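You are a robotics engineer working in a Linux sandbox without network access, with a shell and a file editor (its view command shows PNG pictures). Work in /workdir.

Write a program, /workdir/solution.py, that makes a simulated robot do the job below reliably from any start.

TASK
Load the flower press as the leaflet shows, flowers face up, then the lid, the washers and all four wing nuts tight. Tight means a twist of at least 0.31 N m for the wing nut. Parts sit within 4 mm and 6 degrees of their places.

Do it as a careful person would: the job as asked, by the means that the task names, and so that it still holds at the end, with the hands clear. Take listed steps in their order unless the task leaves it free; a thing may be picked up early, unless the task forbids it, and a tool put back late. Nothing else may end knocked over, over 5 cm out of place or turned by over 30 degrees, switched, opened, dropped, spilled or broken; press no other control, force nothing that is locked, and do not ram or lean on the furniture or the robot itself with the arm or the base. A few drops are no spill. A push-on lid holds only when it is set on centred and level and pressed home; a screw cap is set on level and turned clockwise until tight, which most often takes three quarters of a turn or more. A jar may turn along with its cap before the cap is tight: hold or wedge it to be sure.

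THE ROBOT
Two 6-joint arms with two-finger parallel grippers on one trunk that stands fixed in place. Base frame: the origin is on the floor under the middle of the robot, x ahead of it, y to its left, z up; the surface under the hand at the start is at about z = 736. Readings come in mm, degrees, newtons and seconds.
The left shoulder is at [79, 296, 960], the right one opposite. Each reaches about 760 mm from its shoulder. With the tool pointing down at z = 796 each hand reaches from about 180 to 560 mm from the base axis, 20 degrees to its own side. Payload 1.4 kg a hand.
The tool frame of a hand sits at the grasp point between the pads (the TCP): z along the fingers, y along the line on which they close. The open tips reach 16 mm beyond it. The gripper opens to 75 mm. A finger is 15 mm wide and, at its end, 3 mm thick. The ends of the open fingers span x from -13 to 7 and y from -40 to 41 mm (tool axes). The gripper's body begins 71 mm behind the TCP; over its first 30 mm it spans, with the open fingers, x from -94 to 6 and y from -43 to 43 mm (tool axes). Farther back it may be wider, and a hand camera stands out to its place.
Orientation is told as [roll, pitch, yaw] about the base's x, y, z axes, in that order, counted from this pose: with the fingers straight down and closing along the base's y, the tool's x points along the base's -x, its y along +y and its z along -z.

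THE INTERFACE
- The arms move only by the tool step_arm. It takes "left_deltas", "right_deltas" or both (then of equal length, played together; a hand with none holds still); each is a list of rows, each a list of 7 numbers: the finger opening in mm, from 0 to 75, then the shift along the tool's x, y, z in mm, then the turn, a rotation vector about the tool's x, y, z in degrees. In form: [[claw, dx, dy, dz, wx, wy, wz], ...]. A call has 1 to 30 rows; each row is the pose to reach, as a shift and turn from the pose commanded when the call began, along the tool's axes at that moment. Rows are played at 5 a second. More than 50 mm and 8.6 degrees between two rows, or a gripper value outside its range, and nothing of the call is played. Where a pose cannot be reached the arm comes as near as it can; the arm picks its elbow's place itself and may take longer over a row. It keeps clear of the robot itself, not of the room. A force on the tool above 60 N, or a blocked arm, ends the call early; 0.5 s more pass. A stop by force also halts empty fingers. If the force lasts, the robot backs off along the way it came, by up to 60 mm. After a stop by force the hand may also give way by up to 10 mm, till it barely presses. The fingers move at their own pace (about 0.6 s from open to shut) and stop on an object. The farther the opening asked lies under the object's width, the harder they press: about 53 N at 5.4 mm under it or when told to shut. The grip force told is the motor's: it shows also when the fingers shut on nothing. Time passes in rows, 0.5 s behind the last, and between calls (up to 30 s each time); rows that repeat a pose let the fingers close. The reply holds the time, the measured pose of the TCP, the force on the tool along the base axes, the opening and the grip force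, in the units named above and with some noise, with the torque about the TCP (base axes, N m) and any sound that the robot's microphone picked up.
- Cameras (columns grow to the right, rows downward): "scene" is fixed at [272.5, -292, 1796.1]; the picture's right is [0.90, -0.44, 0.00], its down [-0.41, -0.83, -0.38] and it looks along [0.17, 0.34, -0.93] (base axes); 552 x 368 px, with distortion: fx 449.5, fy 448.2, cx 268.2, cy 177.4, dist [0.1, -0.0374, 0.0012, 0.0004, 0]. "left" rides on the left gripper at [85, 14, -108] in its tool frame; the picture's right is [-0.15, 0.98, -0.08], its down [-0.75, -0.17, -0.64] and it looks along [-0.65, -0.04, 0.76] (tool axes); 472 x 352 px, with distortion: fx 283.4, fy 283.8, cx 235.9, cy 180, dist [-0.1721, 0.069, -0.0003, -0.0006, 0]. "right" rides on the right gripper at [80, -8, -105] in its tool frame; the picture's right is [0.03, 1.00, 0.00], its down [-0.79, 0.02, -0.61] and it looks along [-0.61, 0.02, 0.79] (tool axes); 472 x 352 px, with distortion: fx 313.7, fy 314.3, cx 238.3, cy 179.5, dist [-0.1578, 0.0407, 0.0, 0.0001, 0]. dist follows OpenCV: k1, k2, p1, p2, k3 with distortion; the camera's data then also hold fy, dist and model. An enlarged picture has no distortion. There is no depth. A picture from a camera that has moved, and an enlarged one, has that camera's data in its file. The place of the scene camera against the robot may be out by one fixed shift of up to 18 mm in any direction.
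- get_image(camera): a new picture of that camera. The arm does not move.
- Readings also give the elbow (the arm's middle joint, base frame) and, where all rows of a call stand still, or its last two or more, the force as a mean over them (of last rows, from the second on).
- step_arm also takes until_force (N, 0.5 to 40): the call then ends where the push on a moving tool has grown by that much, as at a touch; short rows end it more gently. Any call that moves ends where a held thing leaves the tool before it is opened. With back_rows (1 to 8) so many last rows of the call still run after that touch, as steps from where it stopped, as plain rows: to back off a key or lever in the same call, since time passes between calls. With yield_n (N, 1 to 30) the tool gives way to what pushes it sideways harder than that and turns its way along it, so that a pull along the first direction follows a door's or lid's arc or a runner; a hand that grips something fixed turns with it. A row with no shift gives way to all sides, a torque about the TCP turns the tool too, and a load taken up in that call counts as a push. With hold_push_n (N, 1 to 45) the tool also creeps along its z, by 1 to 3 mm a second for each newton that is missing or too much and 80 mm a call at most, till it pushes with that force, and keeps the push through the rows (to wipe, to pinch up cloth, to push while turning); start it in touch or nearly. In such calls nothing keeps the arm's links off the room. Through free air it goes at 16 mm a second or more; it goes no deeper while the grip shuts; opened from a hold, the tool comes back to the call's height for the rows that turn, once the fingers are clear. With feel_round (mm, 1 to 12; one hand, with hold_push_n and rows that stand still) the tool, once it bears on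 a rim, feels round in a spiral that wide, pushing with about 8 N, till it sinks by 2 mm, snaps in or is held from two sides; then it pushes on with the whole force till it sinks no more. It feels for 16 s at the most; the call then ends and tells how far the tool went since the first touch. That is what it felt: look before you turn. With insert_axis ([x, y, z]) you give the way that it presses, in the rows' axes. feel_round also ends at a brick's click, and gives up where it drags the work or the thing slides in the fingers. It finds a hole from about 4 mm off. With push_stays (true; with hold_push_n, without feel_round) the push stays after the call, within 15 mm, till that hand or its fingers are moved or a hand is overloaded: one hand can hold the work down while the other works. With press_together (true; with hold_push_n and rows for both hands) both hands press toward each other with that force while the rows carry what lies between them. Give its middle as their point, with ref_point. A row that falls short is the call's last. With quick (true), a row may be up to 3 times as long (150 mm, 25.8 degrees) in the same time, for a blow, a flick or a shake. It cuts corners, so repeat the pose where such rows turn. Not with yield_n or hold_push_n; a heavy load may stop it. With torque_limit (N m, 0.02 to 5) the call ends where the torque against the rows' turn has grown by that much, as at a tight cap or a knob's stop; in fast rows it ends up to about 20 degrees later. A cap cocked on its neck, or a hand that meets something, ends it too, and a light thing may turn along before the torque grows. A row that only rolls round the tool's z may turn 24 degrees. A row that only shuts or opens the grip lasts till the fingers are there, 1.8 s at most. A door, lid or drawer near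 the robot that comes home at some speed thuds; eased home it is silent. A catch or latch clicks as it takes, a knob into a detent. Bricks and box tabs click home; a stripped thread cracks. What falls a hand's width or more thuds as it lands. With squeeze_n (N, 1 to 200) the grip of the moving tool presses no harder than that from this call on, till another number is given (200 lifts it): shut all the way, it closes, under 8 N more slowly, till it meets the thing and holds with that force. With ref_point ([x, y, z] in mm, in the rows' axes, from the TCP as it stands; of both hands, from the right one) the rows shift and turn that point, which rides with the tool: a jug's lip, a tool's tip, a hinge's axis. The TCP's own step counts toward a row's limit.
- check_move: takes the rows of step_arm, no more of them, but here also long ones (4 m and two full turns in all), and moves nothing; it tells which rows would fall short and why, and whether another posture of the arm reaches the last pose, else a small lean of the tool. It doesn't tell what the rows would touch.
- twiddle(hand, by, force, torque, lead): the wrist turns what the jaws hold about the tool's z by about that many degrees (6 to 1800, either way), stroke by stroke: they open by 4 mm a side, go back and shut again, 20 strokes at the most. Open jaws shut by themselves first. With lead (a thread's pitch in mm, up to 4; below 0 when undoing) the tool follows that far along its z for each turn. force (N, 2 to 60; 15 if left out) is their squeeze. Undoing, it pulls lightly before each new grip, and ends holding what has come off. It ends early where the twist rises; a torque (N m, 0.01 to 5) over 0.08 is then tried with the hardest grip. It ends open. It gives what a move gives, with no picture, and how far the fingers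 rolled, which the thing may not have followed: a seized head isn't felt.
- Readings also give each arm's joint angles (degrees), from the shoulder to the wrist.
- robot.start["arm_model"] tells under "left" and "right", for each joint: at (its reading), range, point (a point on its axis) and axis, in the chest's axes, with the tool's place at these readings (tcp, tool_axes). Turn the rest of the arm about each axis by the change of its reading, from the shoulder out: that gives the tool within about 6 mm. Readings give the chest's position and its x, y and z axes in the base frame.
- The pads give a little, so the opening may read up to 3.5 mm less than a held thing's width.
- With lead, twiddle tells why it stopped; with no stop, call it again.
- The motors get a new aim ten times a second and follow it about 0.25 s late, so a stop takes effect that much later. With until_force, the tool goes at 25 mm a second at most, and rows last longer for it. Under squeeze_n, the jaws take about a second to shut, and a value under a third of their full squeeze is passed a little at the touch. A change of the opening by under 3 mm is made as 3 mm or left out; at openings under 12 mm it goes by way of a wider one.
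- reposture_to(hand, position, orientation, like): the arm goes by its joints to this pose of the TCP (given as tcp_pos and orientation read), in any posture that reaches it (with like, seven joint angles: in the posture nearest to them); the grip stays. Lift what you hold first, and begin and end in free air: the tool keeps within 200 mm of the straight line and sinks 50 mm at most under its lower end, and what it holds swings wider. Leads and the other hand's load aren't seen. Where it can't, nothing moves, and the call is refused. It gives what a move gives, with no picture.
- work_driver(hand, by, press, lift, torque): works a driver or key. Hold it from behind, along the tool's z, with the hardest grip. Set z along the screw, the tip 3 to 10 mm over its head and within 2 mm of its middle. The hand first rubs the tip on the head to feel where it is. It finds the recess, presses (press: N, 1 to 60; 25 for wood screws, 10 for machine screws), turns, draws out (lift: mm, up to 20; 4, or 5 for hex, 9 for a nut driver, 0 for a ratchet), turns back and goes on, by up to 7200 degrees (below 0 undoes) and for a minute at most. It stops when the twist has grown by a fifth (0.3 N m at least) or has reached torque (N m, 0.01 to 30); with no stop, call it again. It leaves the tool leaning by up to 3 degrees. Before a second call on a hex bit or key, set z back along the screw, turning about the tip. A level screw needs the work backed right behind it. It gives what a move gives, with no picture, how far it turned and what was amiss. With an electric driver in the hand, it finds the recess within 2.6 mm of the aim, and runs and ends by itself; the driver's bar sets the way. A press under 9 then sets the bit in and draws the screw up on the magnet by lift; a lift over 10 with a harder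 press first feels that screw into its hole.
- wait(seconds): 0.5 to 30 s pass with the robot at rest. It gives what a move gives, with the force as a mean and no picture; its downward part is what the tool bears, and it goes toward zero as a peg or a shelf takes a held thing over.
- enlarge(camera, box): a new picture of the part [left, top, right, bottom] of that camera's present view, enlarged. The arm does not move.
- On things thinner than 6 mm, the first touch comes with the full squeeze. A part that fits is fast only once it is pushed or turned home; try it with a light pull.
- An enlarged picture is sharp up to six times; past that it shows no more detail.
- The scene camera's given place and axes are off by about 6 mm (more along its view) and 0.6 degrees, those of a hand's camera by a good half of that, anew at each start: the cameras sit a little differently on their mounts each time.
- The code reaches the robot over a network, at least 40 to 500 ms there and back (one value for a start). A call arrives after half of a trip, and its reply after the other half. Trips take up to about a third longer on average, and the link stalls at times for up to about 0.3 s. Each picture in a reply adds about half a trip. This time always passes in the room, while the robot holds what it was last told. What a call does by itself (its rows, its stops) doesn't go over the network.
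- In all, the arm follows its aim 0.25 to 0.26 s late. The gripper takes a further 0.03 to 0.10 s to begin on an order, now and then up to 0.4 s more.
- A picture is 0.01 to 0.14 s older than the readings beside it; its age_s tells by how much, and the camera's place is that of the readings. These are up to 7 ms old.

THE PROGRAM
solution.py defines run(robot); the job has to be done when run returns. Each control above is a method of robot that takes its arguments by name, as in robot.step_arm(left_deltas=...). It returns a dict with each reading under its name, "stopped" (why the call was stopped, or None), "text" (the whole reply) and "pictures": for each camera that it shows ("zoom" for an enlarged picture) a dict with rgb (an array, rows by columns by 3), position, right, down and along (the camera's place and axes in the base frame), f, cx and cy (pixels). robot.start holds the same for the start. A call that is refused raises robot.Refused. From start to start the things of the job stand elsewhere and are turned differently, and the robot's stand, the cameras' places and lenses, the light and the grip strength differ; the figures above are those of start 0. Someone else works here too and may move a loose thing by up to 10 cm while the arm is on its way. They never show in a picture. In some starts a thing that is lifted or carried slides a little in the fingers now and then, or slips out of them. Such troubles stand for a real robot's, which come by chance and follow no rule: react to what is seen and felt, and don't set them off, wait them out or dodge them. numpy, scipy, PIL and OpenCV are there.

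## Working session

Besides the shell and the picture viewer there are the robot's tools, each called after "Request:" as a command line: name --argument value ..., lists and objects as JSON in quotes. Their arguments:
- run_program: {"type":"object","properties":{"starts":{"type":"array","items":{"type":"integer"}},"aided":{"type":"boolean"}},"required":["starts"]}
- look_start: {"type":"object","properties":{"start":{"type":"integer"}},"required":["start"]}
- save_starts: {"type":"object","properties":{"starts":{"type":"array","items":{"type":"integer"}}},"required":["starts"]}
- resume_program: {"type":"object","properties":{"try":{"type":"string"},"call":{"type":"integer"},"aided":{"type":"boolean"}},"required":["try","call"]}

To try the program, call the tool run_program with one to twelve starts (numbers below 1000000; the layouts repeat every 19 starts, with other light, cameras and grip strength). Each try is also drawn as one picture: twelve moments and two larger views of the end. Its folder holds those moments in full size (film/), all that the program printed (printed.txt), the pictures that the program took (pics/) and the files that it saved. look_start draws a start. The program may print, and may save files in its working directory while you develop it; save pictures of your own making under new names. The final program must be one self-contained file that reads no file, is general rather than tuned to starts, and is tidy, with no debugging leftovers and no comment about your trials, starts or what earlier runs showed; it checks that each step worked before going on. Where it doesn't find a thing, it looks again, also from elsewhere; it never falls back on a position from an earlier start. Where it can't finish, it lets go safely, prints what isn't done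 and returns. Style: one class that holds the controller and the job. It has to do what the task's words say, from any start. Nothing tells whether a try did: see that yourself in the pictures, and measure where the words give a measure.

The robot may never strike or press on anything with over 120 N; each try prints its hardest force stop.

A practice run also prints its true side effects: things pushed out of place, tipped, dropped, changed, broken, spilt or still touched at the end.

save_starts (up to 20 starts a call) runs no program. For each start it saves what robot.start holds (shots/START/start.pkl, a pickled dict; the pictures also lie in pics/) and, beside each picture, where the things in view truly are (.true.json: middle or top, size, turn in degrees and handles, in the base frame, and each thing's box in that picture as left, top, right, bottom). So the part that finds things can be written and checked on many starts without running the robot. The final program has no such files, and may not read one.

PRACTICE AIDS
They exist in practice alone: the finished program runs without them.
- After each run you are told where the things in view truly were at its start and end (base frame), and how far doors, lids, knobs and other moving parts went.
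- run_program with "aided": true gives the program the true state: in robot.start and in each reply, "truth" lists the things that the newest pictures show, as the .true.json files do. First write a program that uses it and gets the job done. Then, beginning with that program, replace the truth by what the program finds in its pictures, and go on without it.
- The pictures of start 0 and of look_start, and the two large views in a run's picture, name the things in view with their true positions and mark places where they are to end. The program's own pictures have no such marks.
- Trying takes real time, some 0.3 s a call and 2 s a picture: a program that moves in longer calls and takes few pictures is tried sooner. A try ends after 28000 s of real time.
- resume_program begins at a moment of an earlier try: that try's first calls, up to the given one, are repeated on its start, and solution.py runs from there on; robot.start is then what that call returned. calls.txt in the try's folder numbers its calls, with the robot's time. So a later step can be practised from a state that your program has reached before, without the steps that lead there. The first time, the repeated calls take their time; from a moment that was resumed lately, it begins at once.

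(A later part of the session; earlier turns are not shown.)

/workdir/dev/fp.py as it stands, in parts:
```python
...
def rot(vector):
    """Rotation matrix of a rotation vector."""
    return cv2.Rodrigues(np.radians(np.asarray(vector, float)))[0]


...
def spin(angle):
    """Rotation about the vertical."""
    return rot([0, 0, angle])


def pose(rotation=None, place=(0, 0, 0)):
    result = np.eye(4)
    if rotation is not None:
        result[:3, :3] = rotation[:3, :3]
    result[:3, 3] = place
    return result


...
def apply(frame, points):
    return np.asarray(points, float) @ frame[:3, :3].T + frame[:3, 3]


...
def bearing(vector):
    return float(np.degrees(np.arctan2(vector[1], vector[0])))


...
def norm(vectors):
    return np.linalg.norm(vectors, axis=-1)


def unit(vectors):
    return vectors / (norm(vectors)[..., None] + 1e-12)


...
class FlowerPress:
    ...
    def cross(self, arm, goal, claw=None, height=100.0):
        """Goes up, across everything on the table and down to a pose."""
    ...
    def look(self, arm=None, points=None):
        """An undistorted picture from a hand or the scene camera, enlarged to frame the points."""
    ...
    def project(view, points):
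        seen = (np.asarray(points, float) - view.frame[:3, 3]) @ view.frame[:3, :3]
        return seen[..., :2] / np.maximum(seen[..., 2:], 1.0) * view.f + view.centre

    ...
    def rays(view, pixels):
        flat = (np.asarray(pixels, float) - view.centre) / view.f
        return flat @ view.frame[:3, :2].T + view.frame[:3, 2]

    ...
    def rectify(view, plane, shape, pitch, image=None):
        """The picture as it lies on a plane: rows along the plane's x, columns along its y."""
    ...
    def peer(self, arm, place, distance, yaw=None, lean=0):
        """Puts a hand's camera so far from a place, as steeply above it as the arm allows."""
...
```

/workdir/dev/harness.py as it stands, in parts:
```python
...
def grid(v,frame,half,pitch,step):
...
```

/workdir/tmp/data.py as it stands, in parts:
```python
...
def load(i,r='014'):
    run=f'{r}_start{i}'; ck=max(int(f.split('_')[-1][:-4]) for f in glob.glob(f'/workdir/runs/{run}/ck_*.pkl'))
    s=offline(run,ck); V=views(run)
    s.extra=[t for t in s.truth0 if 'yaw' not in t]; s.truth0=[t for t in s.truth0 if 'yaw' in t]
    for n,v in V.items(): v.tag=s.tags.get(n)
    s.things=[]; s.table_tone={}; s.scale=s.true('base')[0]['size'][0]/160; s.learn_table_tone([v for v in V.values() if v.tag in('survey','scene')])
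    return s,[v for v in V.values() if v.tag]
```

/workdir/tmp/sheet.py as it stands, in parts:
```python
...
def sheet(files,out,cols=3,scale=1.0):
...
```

```bash
cd /workdir && cat src/40_calibrate.py dev/harness.py build.py solution.py tmp/data.py tmp/sheet.py tmp/tr.py
```

```text
    # ------------------------------------------------------------------ calibration

    # x, distance from the middle, height of the tool, yaw inward, pitch, roll
    TOUR = [(230, 300, 200, 0, -12, 0), (290, 230, 190, 25, -12, 0), (320, 170, 170, 55, -12, 8),
            (280, 120, 150, 90, -5, -10), (310, 70, 150, 115, -15, 10), (290, 10, 130, 135, 0, -8),
            (320, 110, 100, 85, -15, -12), (260, 30, 110, 55, 5, 15), (220, 130, 90, 15, -20, -10),
            (280, 100, 140, -20, -15, 12), (290, 170, 100, -55, 0, -12), (260, 220, 150, -80, -20, 10),
            (330, 260, 120, -100, -10, -12), (260, 330, 90, -50, -25, 0), (210, 310, 120, 0, 0, 15),
            (320, 350, 100, 50, -15, -15), (430, 330, 130, 85, -5, 12), (380, 220, 170, 100, 0, 0)]
    FINGER_MARK = np.array([6.6, 1.4, 12.2])
    MAP_CORNER = np.array([110.0, -520.0])
    MAP_SHAPE = (520, 1160)

    def calibrate(self):
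        """Finds the arms' true geometry, the cameras' mounts and the table's height.

        Both hands photograph the table from many postures; its grain has to agree in all pictures.
        """
        views, marks = [], []
        for arm in self.arms:
            self.anchor(arm)
            self.park(arm)
        for arm in self.arms:
            for number, (x, y, height, yaw, pitch, roll) in enumerate(self.TOUR):
                place = [x, y * arm.side, self.table + height]
                self.swing(arm, self.aimed(place, -yaw * arm.side, pitch, roll * arm.side), claw=75)
                views.append(self.look(arm))
                if number in (6, 8, 11):
                    for side in (-1, 1):
                        mark = (self.FINGER_MARK + [0, self.opening(arm) / 2, 0]) * [1, side, 1]
                        view = self.look(arm, apply(self.hand(arm), self.around(mark, 16)))
                        marks.append((view, mark))
            self.park(arm)
        self.fit_arms(views, marks)
        self.learn_table_tone(views + [self.look()])

    def learn_table_tone(self, views):
        """Notes the colour in which each camera shows the bare table."""
        spots = np.array(list(product(range(180, 340, 8), range(-380, 500, 8), [self.table])))
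        for name in self.lenses:
            tones = np.vstack([self.sample(self.tone(view), self.project(view, spots[self.in_sight(view, spots)]))
                               for view in views if view.name == name])
            tones = tones[(tones[:, 2] > 4.5) & (tones[:, 2] < 5.4)]
            if len(tones):
                self.table_tone[name] = np.median(tones, axis=0)

    def find_fingertip(self, view, mark):
        """Direction in the camera's axes to the end of a dark finger before a light ground."""
        grey = blur(view.rgb.astype(np.float32).mean(2), 1.0)
        level = cv2.threshold(grey.astype(np.uint8), 0, 1, cv2.THRESH_OTSU)[0]
        along = unit(np.diff(self.project(view, apply(view.tool, [mark, mark + [1, 0, 0.5]])), axis=0))[0]
        scale = view.f / 150
        for _ in range(2):
            labels = ndimage.label(grey < level)[0]
            if not labels[-1].any():
                return None
            finger = np.argwhere(labels == np.bincount(labels[-1])[1:].argmax() + 1)[:, ::-1]
            end = finger[finger @ along > (finger @ along).max() - scale].mean(0)
            patch = cv2.getRectSubPix(grey, (int(10 * scale),) * 2, tuple(end))
            dark, light = np.percentile(patch, [8, 70])
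            level = (dark + light) / 2
        if light < dark + 25 or norm(end - self.project(view, apply(view.tool, mark))) > 14 * scale:
            return None
        return (end - view.centre) / view.f

    def grain(self, view, coarse):
        """The table's grain and paint specks as seen from above, and where the table shows."""
        plane = pose(None, [*self.MAP_CORNER, self.table])
        flat = self.rectify(view, plane, self.MAP_SHAPE, 1.0).astype(np.float32)
        rows, columns = np.ogrid[:flat.shape[0], :flat.shape[1]]
        under = view.frame[:2, 3] - self.MAP_CORNER
        tone = np.log(flat + 10)
        light, warmth = tone.mean(2), blur(tone[..., 0] - tone[..., 2], 1.5)
        bare = (np.hypot(rows - under[0], columns - under[1]) < 360) & (flat[..., 2] < 250) & (light > 4.2)
        likely = bare & (light > 4.8) & (warmth > -0.05)
        if likely.sum() < 500:
            return np.zeros_like(flat, np.float16), np.zeros_like(bare)
        bare &= np.abs(warmth - np.median(warmth[likely])) < 0.22
        bare &= (np.abs(blur(light, 1) - blur(light, 3)) < 0.06) & (light > np.median(light[likely]) - 0.7)
        bare = cv2.erode(bare.astype(np.float32), np.ones((9, 9)))

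        def band(image, fine, broad):
            sharp, soft = (blur(image * bare, sigma) / (blur(bare, sigma) + 1e-4) for sigma in (fine, broad))
            return (sharp - soft) * bare

        layers = [np.clip(band(light, *((1.2, 3.5) if coarse else (0.7, 2.5))), -0.03, 0.03),
                  2.0 * band(tone[..., 0] - tone[..., 1], 1.2 + coarse, 5 + 3 * coarse),
                  1.5 * band(tone[..., 2] - tone[..., 1], 1.2 + coarse, 5 + 3 * coarse)]
        return np.dstack(layers).astype(np.float16), bare > 0

    def match_grain(self, views, reach):
        """Pairs of rays from two pictures to the same spot of the table, with their weights."""
        half = 26 if reach > 15 else 20
        grains = [self.grain(view, reach > 15) for view in views]
        wide = half + reach
        pairs = []
        for row, column in product(*(range(wide, size - wide, 28) for size in self.MAP_SHAPE)):
            def cut(image, size):
                return image[row - size:row + size, column - size:column + size].astype(np.float32)

            spot = np.r_[self.MAP_CORNER + [row, column], self.table]
            seen = [k for k, (_, bare) in enumerate(grains) if cut(bare, half).mean() > 0.75]
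            nearest = min(seen, key=lambda k: norm(views[k].frame[:3, 3] - spot), default=None)
            for place, second in enumerate(seen):
                for first in {nearest, seen[place // 2], seen[place - 1]} - {second}:
                    found = self.best_shift(cut(grains[second][0], wide), cut(grains[first][0], half))
                    if found:
                        ends = [(first, spot), (second, spot + np.r_[found[0], 0])]
                        pairs.append((first, second, *(apply(inverse(views[k].frame), end) for k, end in ends),
                                      found[1]))
        return [np.array(column) for column in zip(*pairs)]

    @staticmethod
    def best_shift(image, patch):
        """Where a patch lies from an image's middle, and how sharply, as a weight matrix."""
        score = cv2.matchTemplate(image, patch, cv2.TM_CCORR_NORMED)
        peak = np.array(np.unravel_index(score.argmax(), score.shape))
        if score.max() < 0.5 or peak.min() == 0 or peak.max() == len(score) - 1:
            return None
        top = score[peak[0] - 1:peak[0] + 2, peak[1] - 1:peak[1] + 2].astype(float)
        skew = (top[0, 0] + top[2, 2] - top[0, 2] - top[2, 0]) / 4
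        bend = -np.array([[top[:, 1] @ [1, -2, 1], skew], [skew, top[1] @ [1, -2, 1]]])
        sharpness, axes = np.linalg.eigh(bend)
        if sharpness[0] < 1e-3:
            return None
        rest = np.linalg.solve(bend, [top[2, 1] - top[0, 1], top[1, 2] - top[1, 0]]) / 2
        weight = np.sqrt(np.minimum(sharpness ** 1.5 * 60 / (1.02 - top[1, 1]), 60))
        return np.clip(rest, -1.5, 1.5) + peak - len(score) // 2, (axes * weight).T

    def fit_arms(self, views, marks):
        """Bundle adjustment of both arms' errors, with the grain matched ever more closely."""
        tips = [(view.name, mark, self.find_fingertip(view, mark)) for view, mark in marks]
        tips = [tip for tip in tips if tip[2] is not None]
        per_arm = [1.2, 0.8, 0.8, 2, 2, 2.5] + [1.5] * 3 + [0.5, 1] + [5, 5, 7] + [0.6] * 3
        spread = np.r_[per_arm, per_arm, 10, np.tile([0.07, 0.04, 0.04, 0.06, 0.05, 0.05], len(views))]
        errors = np.zeros(len(spread))
        guess = self.table
        for reach in (0, 28, 20, 8, 3):
            pairs = self.match_grain(views, reach) if reach else []
            for step in range(10):
                slope = self.place_views(views, errors, guess)
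                normal, pull = np.diag(spread ** -2), errors / spread ** 2
                for rows, miss in self.tip_misses(tips, len(errors), max(3.0, 60 / 2 ** step)):
                    normal, pull = normal + rows.T @ rows, pull + rows.T @ miss
                if pairs:
                    rows, miss = self.grain_misses(views, pairs, max(1.5, 2 * reach / 1.7 ** step))
                    normal, pull = normal + slope.T @ (rows.T @ rows @ slope), pull + slope.T @ (rows.T @ miss)
                errors -= np.linalg.solve(normal, pull)
            self.place_views(views, errors, guess)
            if pairs: print(reach, len(pairs[0]), np.percentile(np.abs(miss), [50, 90]), self.table)  # DEV
        print(errors[:17], errors[17:34], len(tips), np.sqrt(np.diag(np.linalg.inv(normal)))[17:35], sep='\n')  # DEV

    def place_views(self, views, errors, guess):
        """Applies the arms' errors; returns how they move each camera and the table."""
        self.table = guess + errors[34]
        slope = np.zeros((6 * len(views) + 1, len(errors)))
        slope[-1, 34] = 1
        for arm, first in zip(self.arms, (0, 17)):
            own = errors[first:first + 17]
            base = arm.shoulder - 60 * UP
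            arm.offset = own[:6].copy()
            arm.foot = pose(rot([*own[9:11], 0]), base + own[6:9]) @ pose(None, -base)
            arm.mount = arm.told_mount @ pose(rot(own[14:]), own[11:14])
            for k, view in enumerate(views):
                if view.name == arm.name:
                    rows, loose = slope[6 * k:6 * k + 6], slice(35 + 6 * k, 41 + 6 * k)
                    tool, axes, points = self.chain(arm, view.angles + arm.offset + errors[loose])
                    view.tool = arm.foot @ tool
                    view.frame = view.tool @ arm.mount
                    rows[:, loose] = self.jacobian(axes, points, view.frame[:3, 3])
                    rows[:, first:first + 17] = np.c_[
                        rows[:, loose], np.eye(6, 3), self.jacobian(np.eye(2, 3), base, view.frame[:3, 3]),
                        np.kron(np.eye(2), view.frame[:3, :3])]
        return slope

    def tip_misses(self, tips, count, limit):
        """How far each fingertip is seen from where the camera's mount puts it, with slopes."""
        for name, mark, seen in tips:
            first = 11 if name == "left" else 28
            point = apply(inverse(getattr(self, name).mount), mark)
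            miss = (point[:2] - seen * point[2]) / 0.25
            rows = np.zeros((2, count))
            rows[:, first:first + 6] = np.c_[np.eye(2), -seen] @ np.c_[
                -np.eye(3), -np.radians(np.cross(np.eye(3), point)).T] / 0.25
            weight = (1 + miss @ miss / limit ** 2) ** -0.5
            yield rows * weight, miss * weight

    def grain_misses(self, views, pairs, limit):
        """How far apart the paired rays meet the table, with slopes by camera pose and table height."""
        frames = np.array([view.frame for view in views])
        heights = frames[:, 2, 3] - self.table
        sums = heights[pairs[0]] + heights[pairs[1]]
        misses, slopes = 0, []
        for index, ray, sign in ((pairs[0], pairs[2], 1), (pairs[1], pairs[3], -1)):
            ray = np.einsum("nij,nj->ni", frames[index, :3, :3], ray)
            ray *= -heights[index, None] / ray[:, 2:]
            slide = np.concatenate([np.broadcast_to(np.eye(2), (len(ray), 2, 2)),
                                    -ray[:, :2, None] / ray[:, 2:, None]], 2)
            swing = np.radians(np.stack([np.cross(axis, ray) for axis in np.eye(3)], 2))
            slopes.append(sign * pairs[4] @ np.concatenate([slide, slide @ swing], 2))
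            misses = misses + sign * np.einsum("nij,nj->ni", pairs[4], frames[index, :2, 3] + ray[:, :2])
        slopes = np.concatenate(slopes, 2)
        slopes[..., [2, 8]] -= (misses / sums[:, None])[..., None]
        slopes = np.concatenate([slopes, -slopes[..., 2:3] - slopes[..., 8:9]], 2)
        weight = (1 + (misses ** 2).sum(1, keepdims=True) / limit ** 2) ** -0.5
        columns = np.c_[6 * pairs[0][:, None] + np.arange(6), 6 * pairs[1][:, None] + np.arange(6),
                        np.full(len(misses), 6 * len(views))]
        rows = sparse.csr_matrix(((slopes * weight[..., None]).ravel(), np.repeat(columns, 2, 0).ravel(),
                                  13 * np.arange(2 * len(misses) + 1)))
        return rows, (misses * weight).ravel()
import pickle,os,time,glob,traceback
from fp import *
np.set_printoptions(precision=2,suppress=True,linewidth=200)
class Dev(FlowerPress):
    def __init__(s,robot,resume=None):
        if resume:
            s.__dict__.update(pickle.load(open('/workdir/runs/'+resume,'rb'))); s.robot=robot
            if 'left_tcp_pos' in robot.start: s.now=robot.start
        else:
            super().__init__(robot); s.n=0; s.truth0=robot.start.get('truth'); s.key='%.0f_%.0f_%.0f'%tuple(s.scene_pose[:3,3])
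        s.vfile=open('views.pkl','ab')
    def call(s,control,**kw):
        s.n+=1
        r=super().call(control,**kw)
        if r.get('truth'): s.truth=r['truth']
        if control not in('enlarge','get_image'):
            odd=[l for l in r['text'].split('\n') if not l.startswith(('time_s','left_','right_','chest','left joints','right joints'))]
            if odd: print('  [%d %s]'%(s.n,control),odd)
        return r
    def look(s,*a,**k):
        v=super().look(*a,**k); v.n=s.n; v.truth=getattr(s,'truth',None)
        d=dict(v.__dict__); d.pop('rgb'); pickle.dump(d,s.vfile); s.vfile.flush(); return v
    def mark(s,name):
        s.call('wait',seconds=0.5)
        pickle.dump({k:v for k,v in s.__dict__.items() if k not in('robot','vfile')},open(f'ck_{s.n}.pkl','wb')); print('CK',name,s.n,'t=%.0f'%s.now['time_s'])
    def calibrate(s):
        f=f'/workdir/cache/{s.key}.pkl'
        if os.path.exists(f):
            d=pickle.load(open(f,'rb')); s.table=d['table']
            for a in s.arms: a.offset,a.foot,a.mount=d[a.name]; s.anchor(a); s.park(a)
        else:
            super().calibrate()
            d=dict(table=s.table,**{a.name:(a.offset,a.foot,a.mount) for a in s.arms})
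            pickle.dump(d,open(s.key+'.cal','wb'))
            try: pickle.dump(d,open(f,'wb'))
            except OSError: pass
    def see(s):
        s.call('get_image',camera='scene'); T=list(s.truth)
        for c in('left','right'):
            s.call('get_image',camera=c); T+=[t for t in s.truth if not any(t['name']==u['name'] and norm(np.array(t['centre'])-u['centre'])<3 for u in T)]
        s.truth=T
    def tp(s,name,near=None):
        s.see(); t=s.true(name,near,True)[0]; print('   T',t['name'],t['centre'],t['yaw'],t['tilt']); return np.array(t['centre']),t['yaw']
    def ft(s,a): return np.r_[s.now.get(a.name+'_mean force',s.now[a.name+'_force']),s.now[a.name+'_ft_torque']]
    def true(s,name,near=None,fresh=False):
        T=[t for t in (s.truth if fresh else s.truth0) if name in t['name'] and ('tray' in name or 'tray' not in t['name'])]
        if near is not None: T.sort(key=lambda t:norm(np.array(t['centre'][:2])-near[:2]))
        return T
def views(run):
    out={}; f=open(f'/workdir/runs/{run}/views.pkl','rb'); pics=sorted(glob.glob(f'/workdir/runs/{run}/pics/*zoom.png'),key=lambda p:int(os.path.basename(p).split('_')[0]))
    while True:
        try: d=pickle.load(f)
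        except EOFError:
            for v,p in zip(list(out.values())[::-1],pics[::-1]): v.file=p
            return out
        out[d['n']]=LazyView(run=run,**d)
class LazyView(Record):
    def __getattr__(s,k):
        if k!='rgb': raise AttributeError(k)
        s.rgb=cv2.imread(s.file)[...,::-1].copy(); return s.rgb
def offline(run,ck=None):
    f=f'/workdir/runs/{run}/ck_{ck}.pkl' if ck else min(glob.glob(f'/workdir/runs/{run}/ck_*.pkl'),key=lambda f:int(f.split('_')[-1][:-4]))
    s=Dev.__new__(Dev); s.__dict__.update(pickle.load(open(f,'rb'))); return s
def grid(v,frame,half,pitch,step):
    "picture on the xy plane of frame; rows x, columns y, grid lines every step"
    n=[int(2*h/pitch) for h in half]
    im=np.ascontiguousarray(FlowerPress.rectify(v,frame@pose(None,[-half[0],-half[1],0]),n,pitch)[...,::-1]); o=im.copy()
    for a in np.arange(-(max(half)//step),max(half)//step+1)*step:
        r,c=int(round((a+half[0])/pitch)),int(round((a+half[1])/pitch))
        cv2.line(o,(0,r),(n[1],r),(255,255,0)); cv2.line(o,(c,0),(c,n[0]),(255,255,0))
        for i in(im,o): cv2.putText(i,'%g'%a,(0,r),0,0.35,(0,0,255)); cv2.putText(i,'%g'%a,(c,10),0,0.35,(0,0,255))
    return cv2.addWeighted(im,.7,o,.3,0)
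def overlay(s,v,things,z=1):
    im=cv2.resize(np.ascontiguousarray(v.rgb[...,::-1]),None,fx=z,fy=z)
    for t in things:
        for p in s.project(v,s.outline(t,v)[0]): cv2.circle(im,tuple((((p+.5)*z-.5)*16).astype(int)),8,(0,255,0),-1,cv2.LINE_AA,4)
    return im
def label(im,t):
    cv2.putText(im,t,(2,12),0,.45,(0,0,255)); return im
def from_truth(s,t):
    n=t['name']; kind='base' if 'base' in n else 'lid' if 'lid' in n else 'washer' if 'washer' in n else 'nut' if 'nut' in n else 'card'
    return s.make_thing(kind,pose(spin(t['yaw']),np.array(t['centre'])-UP*t['size'][2]/2),n.split()[0] if kind=='card' else None)
import glob,sys
parts=[open(f).read().rstrip('\n')+'\n' for f in sorted(glob.glob('/workdir/src/*.py'))]
text='\n'.join(parts)
open('/workdir/dev/fp.py','w').write(text)
if len(sys.argv)>1: open('/workdir/solution.py','w').write(text)
import sys; sys.path.insert(0,'/workdir/dev')
from harness import *
def run(robot):
    sys.stdout=open('log.txt','w',buffering=1)
    s=Dev(robot); s.calibrate(); s.mark('cal'); L,R=s.arms; T=[]
    def note(c):
        s.call('get_image',camera=c); T.extend([t for t in s.truth if not any(t['name']==u['name'] and norm(np.array(t['centre'])-u['centre'])<3 for u in T)])
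    s.tags={}
    def look(tag,*a):
        v=s.look(*a); s.tags[v.n]=tag
    for arm,ys in ((L,(530,400,270,140)),(R,(10,-120,-250,-380))):
        for y in ys:
            s.peer(arm,np.array([490,y,s.table]),340,90); look('survey',arm); note(arm.name)
        P=np.array([830,50+50*arm.side,s.table+140]); s.peer(arm,P,520,0,54); look('leaflet',arm)
        for dy in(-150,0,150): look('leafzoom',arm,s.around(P+[0,dy,20],110))
    s.park(R); look('scene'); note('scene'); s.truth0=T; s.mark('survey')
    for arm,things in ((L,s.true('blotter')+s.true('spacer')[:1]+s.true('base')),(R,s.true('lid')+s.true('washer')[:2]+s.true('nut'))):
        for t in things:
            P=np.array(t['centre'])
            for yaw,lean in((90,0),(0,30))[:1+(t['size'][2]>10)]:
                if s.peer(arm,P,270+lean,yaw,lean): look(t,arm,s.around(P,t['size'][0]/2+20))
    s.park(R); s.mark('end')
import sys; sys.path.insert(0,'/workdir/dev'); sys.path.insert(0,'/workdir/tmp')
from harness import *
from sheet import sheet
def load(i,r='014'):
    run=f'{r}_start{i}'; ck=max(int(f.split('_')[-1][:-4]) for f in glob.glob(f'/workdir/runs/{run}/ck_*.pkl'))
    s=offline(run,ck); V=views(run)
    s.extra=[t for t in s.truth0 if 'yaw' not in t]; s.truth0=[t for t in s.truth0 if 'yaw' in t]
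    for n,v in V.items(): v.tag=s.tags.get(n)
    s.things=[]; s.table_tone={}; s.scale=s.true('base')[0]['size'][0]/160; s.learn_table_tone([v for v in V.values() if v.tag in('survey','scene')])
    return s,[v for v in V.values() if v.tag]
import sys,glob,cv2,numpy as np,os
def sheet(files,out,cols=3,scale=1.0):
    ims=[]
    for f in files:
        im=cv2.imread(f) if isinstance(f,str) else f
        if scale!=1: im=cv2.resize(im,None,fx=scale,fy=scale,interpolation=cv2.INTER_AREA if scale<1 else cv2.INTER_CUBIC)
        if isinstance(f,str): cv2.putText(im,os.path.basename(f)[:-4],(3,14),0,0.5,(0,0,255),1)
        ims.append(im)
    H=max(i.shape[0] for i in ims);W=max(i.shape[1] for i in ims)
    rows=(len(ims)+cols-1)//cols
    m=np.zeros((rows*H,cols*W,3),np.uint8)
    for k,i in enumerate(ims): m[k//cols*H:k//cols*H+i.shape[0],k%cols*W:k%cols*W+i.shape[1]]=i
    cv2.imwrite(out,m)
if __name__=='__main__':
    sheet(sys.argv[3:],'/workdir/tmp/s.png',int(sys.argv[1]),float(sys.argv[2]))
import json
def truth(i):
    out={}
    for n in ['scene','left','right']:
        d=json.load(open(f'/workdir/shots/{i}/pics/000_{n}.true.json'))
        for t in d['things']:
            out[(t['name'],tuple(t.get('centre',t.get('top',[]))))]=t
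    return list(out.values())
if __name__=='__main__':
  T={i:truth(i) for i in range(20)}
  names=sorted({t['name'] for i in T for t in T[i]})
  print(names)
  for n in names:
    if n in('spacer card','fern blotter','pansy blotter'): continue
    print(n)
    for i in T:
        s=''
        for t in T[i]:
            if t['name']==n:
                s+=' %s %s y%d t%d|'%([int(x) for x in t['centre']],[int(x) for x in t['size']] if not s else '',t['yaw'],t['tilt'])
                ex={k:v for k,v in t.items() if k not in('name','centre','size','yaw','tilt','box','foot_top_z')}
                if ex: s+=str(ex)
                if n=='thick washer': break
        if s: print(' ',i,s)
```

View /workdir/start0/pics/000_scene.png

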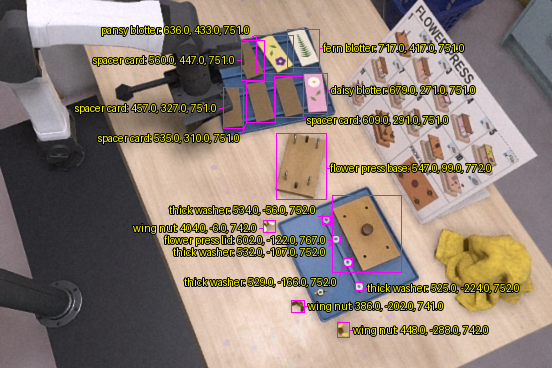

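```bash
cd /workdir && cat > tmp/a.py <<'E'
from data import *
ims=[]
for i in (0,3):
    s,V=load(i)
    for v in V:
        if v.tag in('leaflet','leafzoom') and v.name=='left': ims.append(np.ascontiguousarray(v.rgb[::-1,::-1,::-1]))
    print(s.extra)
sheet(ims,'s.png',4,0.78)
E
cd tmp && python3 a.py; ls /workdir/shots/0/pics; cat /workdir/shots/0/pics/000_scene.true.json | head -c 3000
```

```text
[]
[{'name': 'yellow t-shirt', 'centre': [837.0, -261.0, 776.0], 'corners': [[927.0, -206.0, 745.0], [791.0, -151.0, 750.0], [758.0, -332.0, 751.0], [906.0, -337.0, 756.0]], 'top_z': 859.0, 'own_corners': [[743.0, -302.0, 745.0], [835.0, -296.0, 743.0], [911.0, -326.0, 746.0], [794.0, -169.0, 743.0]], 'lies_open': 0.23, 'neck': [927.0, -212.0, 753.0]}]
000_left.json
000_left.png
000_left.true.json
000_right.json
000_right.png
000_right.true.json
000_scene.json
000_scene.png
000_scene.true.json
{"time_s": 0.0, "things": [{"name": "flower press base", "centre": [547.0, 99.0, 772.0], "size": [159.0, 95.0, 73.0], "yaw": 51.0, "tilt": 0, "foot_top_z": [736.0, 809.0], "box": [276, 133, 326, 199]}, {"name": "spacer card", "centre": [609.0, 291.0, 751.0], "size": [119.0, 50.0, 4.0], "yaw": -102.0, "tilt": 0, "foot_top_z": [749.0, 753.0], "box": [274, 76, 303, 117]}, {"name": "daisy blotter", "centre": [679.0, 271.0, 751.0], "size": [119.0, 50.0, 4.0], "yaw": 69.0, "tilt": 0, "foot_top_z": [749.0, 753.0], "box": [303, 73, 327, 113]}, {"name": "spacer card", "centre": [457.0, 327.0, 751.0], "size": [119.0, 50.0, 4.0], "yaw": 71.0, "tilt": 0, "foot_top_z": [749.0, 753.0], "box": [223, 87, 243, 128]}, {"name": "pansy blotter", "centre": [636.0, 433.0, 751.0], "size": [119.0, 50.0, 4.0], "yaw": -86.0, "tilt": 0, "foot_top_z": [749.0, 753.0], "box": [256, 35, 293, 73]}, {"name": "spacer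 card", "centre": [560.0, 447.0, 751.0], "size": [119.0, 50.0, 4.0], "yaw": 87.0, "tilt": 0, "foot_top_z": [749.0, 753.0], "box": [241, 40, 264, 80]}, {"name": "fern blotter", "centre": [717.0, 417.0, 751.0], "size": [119.0, 50.0, 4.0], "yaw": 83.0, "tilt": 0, "foot_top_z": [749.0, 753.0], "box": [287, 29, 319, 67]}, {"name": "spacer card", "centre": [535.0, 310.0, 751.0], "size": [119.0, 50.0, 4.0], "yaw": -102.0, "tilt": 0, "foot_top_z": [749.0, 753.0], "box": [246, 81, 275, 122]}, {"name": "flower press lid", "centre": [602.0, -122.0, 767.0], "size": [159.0, 95.0, 34.0], "yaw": -94.0, "tilt": 0, "foot_top_z": [750.0, 784.0], "box": [332, 195, 401, 272]}, {"name": "thick washer", "centre": [534.0, -56.0, 752.0], "size": [18.0, 18.0, 3.0], "yaw": -92.0, "tilt": 0, "foot_top_z": [750.0, 753.0], "box": [322, 216, 330, 224]}, {"name": "thick washer", "centre": [532.0, -107.0, 752.0], "size": [18.0, 18.0, 3.0], "yaw": 79.0, "tilt": 0, "foot_top_z": [750.0, 753.0], "box": [332, 235, 340, 243]}, {"name": "thick washer", "centre": [529.0, -166.0, 752.0], "size": [18.0, 18.0, 3.0], "yaw": -96.0, "tilt": 0, "foot_top_z": [750.0, 753.0], "box": [343, 258, 352, 266]}, {"name": "thick washer", "centre": [525.0, -224.0, 752.0], "size": [18.0, 18.0, 3.0], "yaw": -68.0, "tilt": 0, "foot_top_z": [750.0, 753.0], "box": [355, 282, 363, 290]}, {"name": "wing nut", "centre": [404.0, -6.0, 742.0], "size": [32.0, 15.0, 18.0], "yaw": 14.0, "tilt": 96, "foot_top_z": [734.0, 750.0], "box": [263, 220, 275, 232]}, {"name": "wing nut", "centre": [448.0, -288.0, 742.0], "size": [32.0, 15.0, 18.0], "yaw": 86.0, "tilt": 96, "foot_top_z": [734.0, 750.0], "box": [337, 322, 349, 337]}, {"name": "wing nut", "centre": [386.0, -202.0, 741.0], "size": [32.0, 15.0, 18.0], "yaw": -60.0, "tilt": 118, "foot_top_z":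 [731.0, 752.0], "box": [291, 300, 304, 312]}]}
```

View /workdir/tmp/s.png

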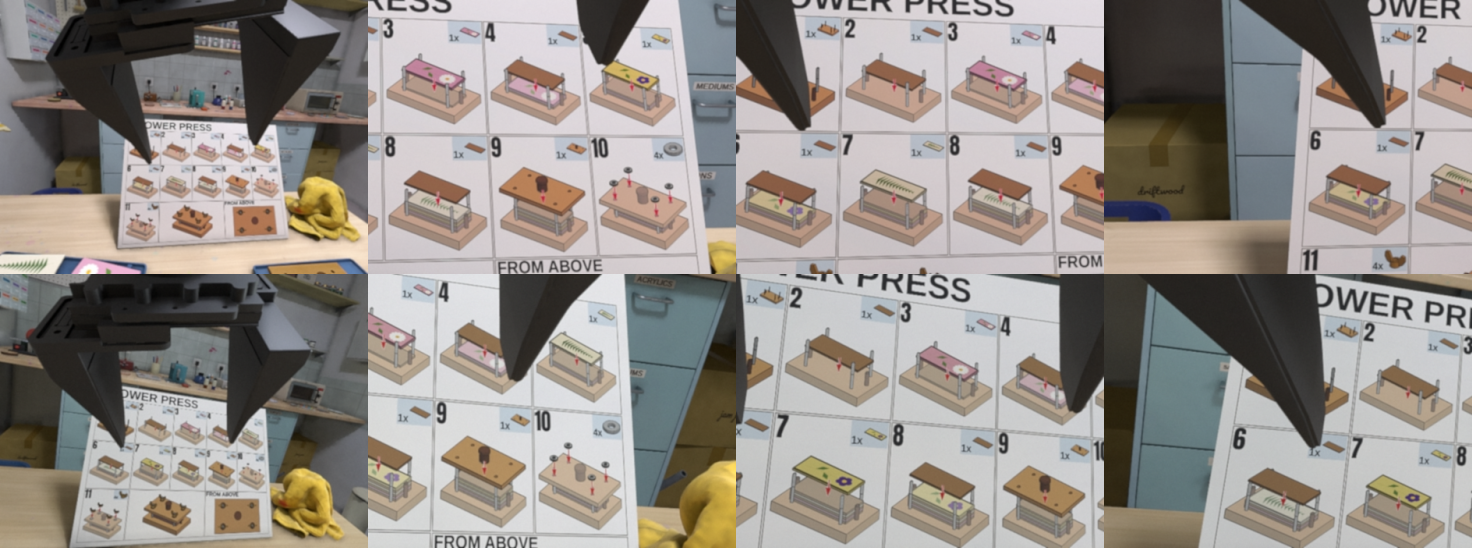

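```bash
cd /workdir && cat > tmp/a.py <<'E'
from data import *
ims=[]
sift=cv2.SIFT_create(contrastThreshold=0.02)
for i in range(10):
    s,V=load(i)
    F={}
    for name in('left','right'):
        R=[];D=[]
        for v in V:
            if v.tag=='leafzoom' and v.name==name:
                k,d=sift.detectAndCompute(v.rgb,None); R.append(unit(s.rays(v,[p.pt for p in k]))); D.append(d); eye=v.frame[:3,3]
        F[name]=(eye,np.vstack(R),np.vstack(D))
    m=[a for a,b in cv2.BFMatcher().knnMatch(F['left'][2],F['right'][2],2) if a.distance<0.9*b.distance]
    P=[]
    for a in m:
        e1,r1,e2,r2=F['left'][0],F['left'][1][a.queryIdx],F['right'][0],F['right'][1][a.trainIdx]
        t=np.linalg.lstsq(np.c_[r1,-r2],e2-e1,rcond=None)[0]
        p,q=e1+t[0]*r1,e2+t[1]*r2
        if norm(p-q)<3 and 700<p[0]<1100: P.append((p+q)/2)
    P=np.array(P); best=(0,)
    rng=np.random.default_rng(0)
    for _ in range(3000):
        a=P[rng.choice(len(P),3,False)]; n=unit(np.cross(a[1]-a[0],a[2]-a[0])); 
        if norm(n)<.5: continue
        inl=np.abs((P-a[0])@n)<3
        if inl.sum()>best[0]: best=(inl.sum(),inl)
    Q=P[best[1]]; c=Q.mean(0); n=np.linalg.svd(Q-c)[2][2]; n*=-np.sign(n[0])
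    right=unit(np.cross(UP,n)); down=np.cross(right,n)
    foot=c+down*(c[2]-s.table)/-down[2]
    foot=foot+right*(50-foot[1])/right[1]
    print(i,len(P),best[0],'foot',foot,'lean',np.degrees(np.arcsin(n[2])),'yaw',bearing(-n))
    if i in(0,3,5,8):
        v=[v for v in V if v.tag=='leaflet'][0]
        ims.append(grid(v,pose(np.c_[down,right,n],foot-down*160),(190,330),0.9,40))
sheet(ims,'s.png',2,1)
E
cd tmp && python3 a.py
```

```text
0 687 568 foot [723.42  50.   735.99] lean 29.32893531079269 yaw -2.16756605718725
1 978 814 foot [685.69  50.   745.38] lean 29.863820952953095 yaw 3.9642690342552767
2 8 4 foot [-1847.85    50.     737.89] lean 77.2378983481853 yaw 70.8457921756755
3 675 604 foot [703.05  50.   742.1 ] lean 29.495199607922338 yaw 6.979139997524236
4 660 555 foot [685.46  50.   745.61] lean 29.543677560687115 yaw -2.3448435890312638
5 684 563 foot [751.01  50.   743.92] lean 29.686690954662698 yaw 4.69624009806896
6 484 384 foot [693.28  50.   742.59] lean 29.8595101690847 yaw -5.371249480066439
7 732 716 foot [734.62  50.   735.49] lean 29.494227468213584 yaw 2.9725651956575865
8 27 11 foot [4197.81   50.    745.24] lean -85.4646595152217 yaw 23.565258361823286
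9 693 552 foot [707.92  50.   744.68] lean 29.929753358778722 yaw 5.85857016930703
```

View /workdir/tmp/s.png

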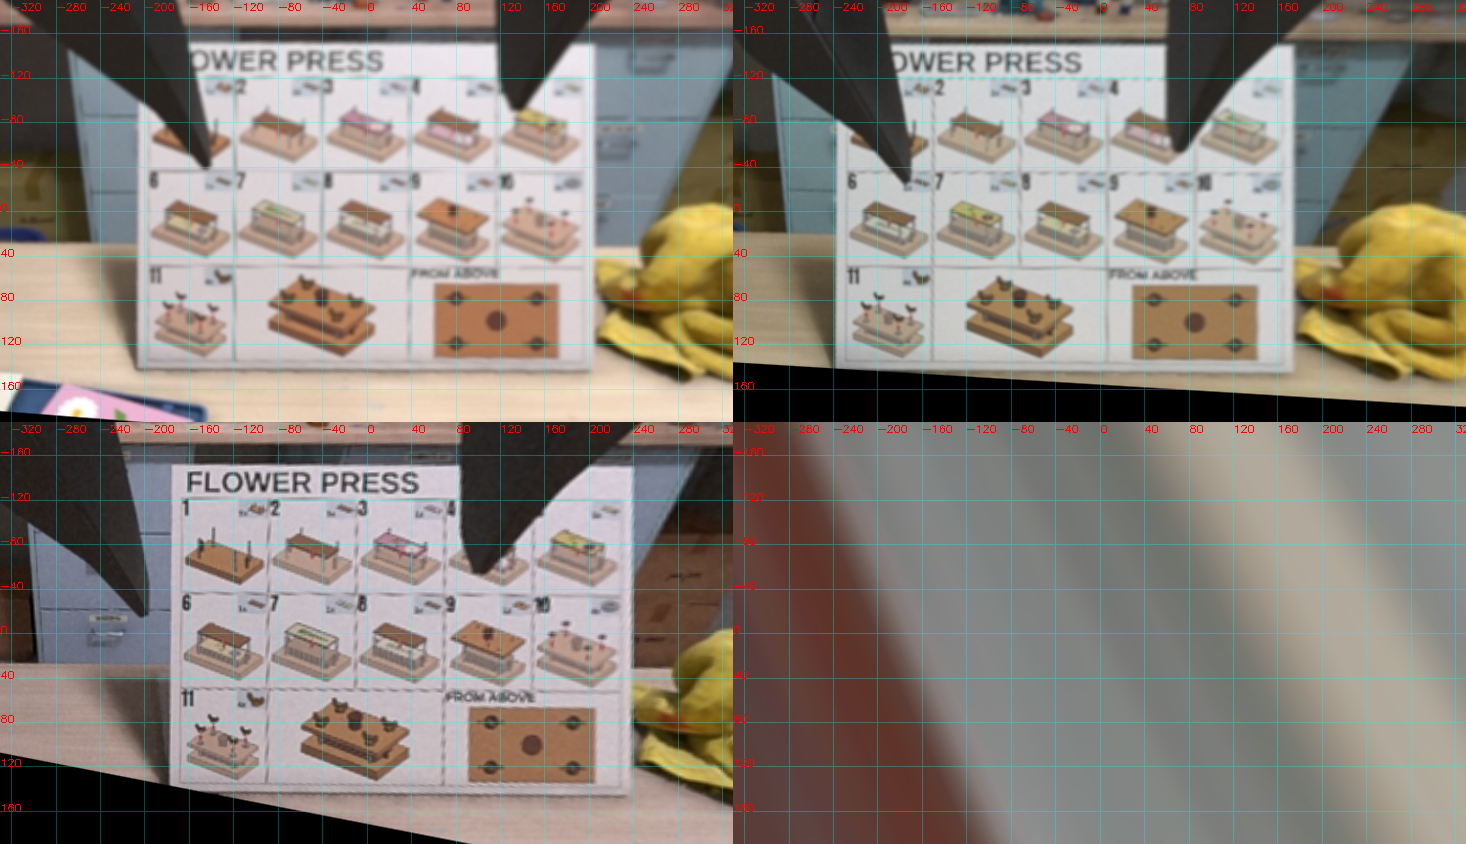

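```bash
cd /workdir && cat > tmp/a.py <<'E'
from data import *
ims=[]
sift=cv2.SIFT_create(contrastThreshold=0.02)
for i in range(10):
    s,V=load(i)
    F={}
    for name in('left','right'):
        R=[];D=[]
        for v in V:
            if v.tag=='leafzoom' and v.name==name:
                k,d=sift.detectAndCompute(v.rgb,None); R.append(unit(s.rays(v,[p.pt for p in k]))); D.append(d); eye=v.frame[:3,3]; ang=v.angles
        F[name]=(eye,np.vstack(R),np.vstack(D),ang)
    m=[a for a,b in cv2.BFMatcher().knnMatch(F['left'][2],F['right'][2],2) if a.distance<0.6*b.distance]
    P=[]
    for a in m:
        e1,r1,e2,r2=F['left'][0],F['left'][1][a.queryIdx],F['right'][0],F['right'][1][a.trainIdx]
        t=np.linalg.lstsq(np.c_[r1,-r2],e2-e1,rcond=None)[0]
        p,q=e1+t[0]*r1,e2+t[1]*r2
        P.append(p-q)
    print(i,len(P),np.median(P,0),s.left.offset,s.right.offset,s.left.foot[:3,3],s.right.foot[:3,3])
E
cd tmp && python3 a.py
```

```text
0 389 [ 0.88 -0.11  2.17] [-0.18  0.15  0.17  0.14 -0.09 -2.08] [ 0.97  0.75  0.88 -1.45  1.74  3.57] [ 5.53  1.   -0.83] [21.77  3.69  0.56]
1 471 [0.55 0.04 1.18] [-1.58  1.17  0.19  2.03  0.25  1.74] [ 1.58  0.63 -0.01 -2.25 -1.47  1.45] [21.98  3.94 -2.02] [15.03 -4.19 -1.16]
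2 380 [ 2.62 -0.33  4.62] [-2.55  0.22  0.84  1.65 -0.8  -3.62] [ 2.83  0.16  0.28 -3.89  1.7  -0.32] [13.2  -2.94 -1.79] [ 8.47 -0.82  0.16]
3 301 [-0.62 -0.02 -1.38] [ 0.01  0.44  0.31 -2.47 -2.1  -3.55] [-0.94  0.85 -0.12 -0.48 -1.56  0.57] [12.53  3.96 -0.74] [16.59 -0.3  -1.54]
4 287 [-0.15  0.01 -0.4 ] [-0.68  0.83  0.03  1.93  0.37 -2.62] [ 0.49  0.78  0.24 -0.52 -1.74  1.78] [15.76  0.7  -1.5 ] [19.07 -2.29 -0.86]
5 322 [0.36 0.03 0.66] [-0.    0.72 -0.04 -1.24  0.57  1.09] [ 1.    0.8  -0.17 -1.65  2.18 -1.33] [14.43 -0.19 -0.6 ] [16.    1.22 -1.11]
6 257 [ 0.51 -0.02  1.09] [-0.93  0.99  0.46  0.66 -2.19 -2.94] [ 0.23  0.44  0.62 -0.45 -1.33  4.95] [20.3   4.52 -2.09] [12.38 -5.91 -1.07]
7 411 [-0.26  0.04 -0.46] [-0.19  0.47 -0.33 -1.43 -3.54 -0.28] [-0.44  0.04  0.21 -0.01  1.38 -1.43] [8.13 1.18 0.38] [ 9.01  1.82 -0.94]
8 344 [-3.33  0.19 -5.76] [ 0.52  1.06 -0.56 -0.86 -2.05 -0.73] [ 0.51  0.3   0.26  0.93  5.28 -0.97] [16.36 -1.   -0.01] [14.07  1.11 -2.13]
9 360 [-0.18 -0.01 -0.39] [ 0.15  0.7  -0.47 -0.84 -1.72  0.77] [-0.43  1.09  0.03 -0.22  0.03 -2.72] [10.97  3.69 -1.44] [21.26 -0.93 -1.25]
```

```bash
cd /workdir && cat > src/52_leaflet.py <<'E'
    # ------------------------------------------------------------------ the leaflet

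    CELL = np.array([86.0, 79.0])

    def read_leaflet(self):
        """The faces of the cards from the bottom of the stack up."""
        for (arm, y), distance in product(((self.left, 100), (self.right, 0)), (520, 440)):
            self.peer(arm, np.array([830, y, self.table + 215]), distance, 0, 54)
            likeness, sheet = self.find_leaflet(self.look(arm))
            cells = [sheet @ pose(None, [*self.CELL * divmod(step - 1, 5), 0]) for step in (3, 5, 7)]
            corners = [(*self.CELL * corner, 0) for corner in product((0, 1), repeat=2)]
            shares = np.array([self.read_cell(self.look(arm, apply(cell, corners)), cell) for cell in cells])
            pink, yellow = shares.argmax(0)
            _, second, first = np.sort(shares, 0)
            if likeness > 0.5 and pink != yellow and (first > 2 * second + 0.01).all():
                flowers = [{pink: "daisy", yellow: "pansy"}.get(k, "fern") for k in range(3)]
                return ["spacer"] + [face for flower in flowers for face in (flower, "spacer")]
        raise RuntimeError("the leaflet could not be read")

    def find_leaflet(self, view):
        """How well the leaflet's brown drawings are matched, and the pose of its first cell's corner."""
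        pitch = 3.0
        pattern = np.zeros((self.CELL * [3, 5] / pitch).astype(int), np.float32)
        drawings = [(self.CELL * divmod(k, 5) + [56, 40], [19, 28], 0.4) for k in range(11)]
        for middle, half, depth in drawings + [([217, 158], [28, 40], 1), ([218, 315], [34, 56], 1)]:
            pattern[tuple(slice(int((m - h) / pitch), int((m + h) / pitch)) for m, h in zip(middle, half))] = depth
        warmth = self.tone(view) @ np.float32([1, -1, 0]) + 0.25
        found = []
        for x, yaw in product(range(600, 860, 20), range(-20, 21, 5)):
            turn = spin(yaw) @ rot([0, 120, 0]) @ np.diag([1, -1, -1])
            plane = pose(turn, [x, 50, self.table]) @ pose(None, [-330, -420, 0])
            flat = self.rectify(view, plane, (120, 280), pitch, warmth)
            _, score, _, (column, row) = cv2.minMaxLoc(cv2.matchTemplate(flat, pattern, cv2.TM_CCOEFF_NORMED))
            found.append((score, plane @ pose(None, [row * pitch, column * pitch, 0])))
        return max(found, key=lambda pair: pair[0])

    def read_cell(self, view, cell):
        """The shares of the daisy's pink and of the pansy's yellow in a cell of the leaflet."""
        tone = self.rectify(view, cell, self.CELL.astype(int), 1.0, self.tone(view) + 9).reshape(-1, 3)
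        tone = tone[tone[:, 2] >= tone[:, 2].max() - 0.9]
        red, blue, _ = (tone - np.median(tone[tone[:, 2] >= np.percentile(tone[:, 2], 65)], axis=0)).T
        return np.mean((red > 0.15) & (blue > 0.07)), np.mean((np.abs(red - 0.05) < 0.11) & (blue < -0.4))
E
python3 build.py; cat > tmp/a.py <<'E'
from data import *
ims=[]
for i in range(10):
    s,V=load(i)
    for name in('left','right'):
        v=[v for v in V if v.tag=='leaflet' and v.name==name][0]
        t=time.time(); sc,sh=s.find_leaflet(v); t=time.time()-t
        out=[];row=[]
        for step in(3,5,7):
            cell=sh@pose(None,[*s.CELL*divmod(step-1,5),0])
            z=min([v for v in V if v.tag=='leafzoom' and v.name==name],key=lambda z:norm(s.project(z,apply(cell,[43,40,0]))-[236,176]))
            out.append(s.read_cell(z,cell)); row.append(s.rectify(z,cell,(86,79),1.0)[...,::-1])
        ims.append(np.hstack(row+[row[0][:,:20]*0]))
        print(i,name,'%.2f %.2f'%(sc,t),sh[:3,3].round(),(np.array(out).T*100).round(1).tolist())
sheet(ims,'s.png',4,1.3)
E
cd tmp && python3 a.py
```

```text
0 left 0.83 0.16 [878. 238. 980.] [[4.8, 0.5, 0.1], [0.0, 5.1, 0.0]]
0 right 0.81 0.17 [859. 245. 978.] [[5.0, 0.4, 0.1], [0.0, 5.4, 0.0]]
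1 left 0.81 0.17 [806. 224. 990.] [[4.4, 0.3, 0.1], [0.0, 2.7, 0.0]]
1 right 0.82 0.16 [807. 221. 990.] [[4.5, 0.2, 0.1], [0.0, 3.5, 0.0]]
2 left 0.81 0.17 [820. 277. 980.] [[0.0, 0.1, 0.0], [0.0, 4.8, 0.0]]
2 right 0.82 0.16 [805. 275. 987.] [[0.0, 0.1, 0.0], [0.0, 4.5, 0.0]]
3 left 0.82 0.16 [820. 292. 986.] [[0.0, 0.0, 0.1], [0.0, 0.0, 4.5]]
3 right 0.82 0.16 [821. 289. 986.] [[0.0, 0.0, 0.1], [0.0, 0.0, 4.3]]
4 left 0.81 0.16 [836. 193. 992.] [[0.0, 0.3, 0.0], [0.0, 4.7, 0.0]]
4 right 0.80 0.16 [835. 184. 992.] [[0.0, 0.1, 0.0], [0.0, 4.2, 0.0]]
5 left 0.81 0.16 [867. 230. 991.] [[3.1, 0.2, 0.0], [0.0, 3.3, 0.0]]
5 right 0.79 0.16 [868. 224. 991.] [[3.5, 0.2, 0.0], [0.0, 4.1, 0.0]]
6 left 0.82 0.16 [835. 205. 987.] [[5.0, 0.3, 0.1], [0.0, 0.4, 0.0]]
6 right 0.74 0.16 [834. 196. 987.] [[4.3, 0.0, 0.1], [0.0, 0.2, 0.0]]
7 left 0.81 0.16 [876. 254. 972.] [[4.7, 0.4, 0.1], [0.0, 4.1, 0.0]]
7 right 0.80 0.16 [862. 251. 982.] [[4.4, 0.1, 0.0], [0.0, 3.5, 0.0]]
8 left 0.83 0.16 [861. 215. 989.] [[1.5, 0.0, 0.4], [0.0, 0.0, 5.1]]
8 right 0.81 0.16 [861. 209. 989.] [[0.1, 0.0, 0.2], [0.0, 0.0, 5.2]]
9 left 0.82 0.16 [823. 257. 989.] [[0.0, 0.0, 0.2], [0.0, 0.0, 4.6]]
9 right 0.81 0.16 [824. 248. 989.] [[0.0, 0.0, 0.0], [0.0, 0.0, 4.5]]
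```

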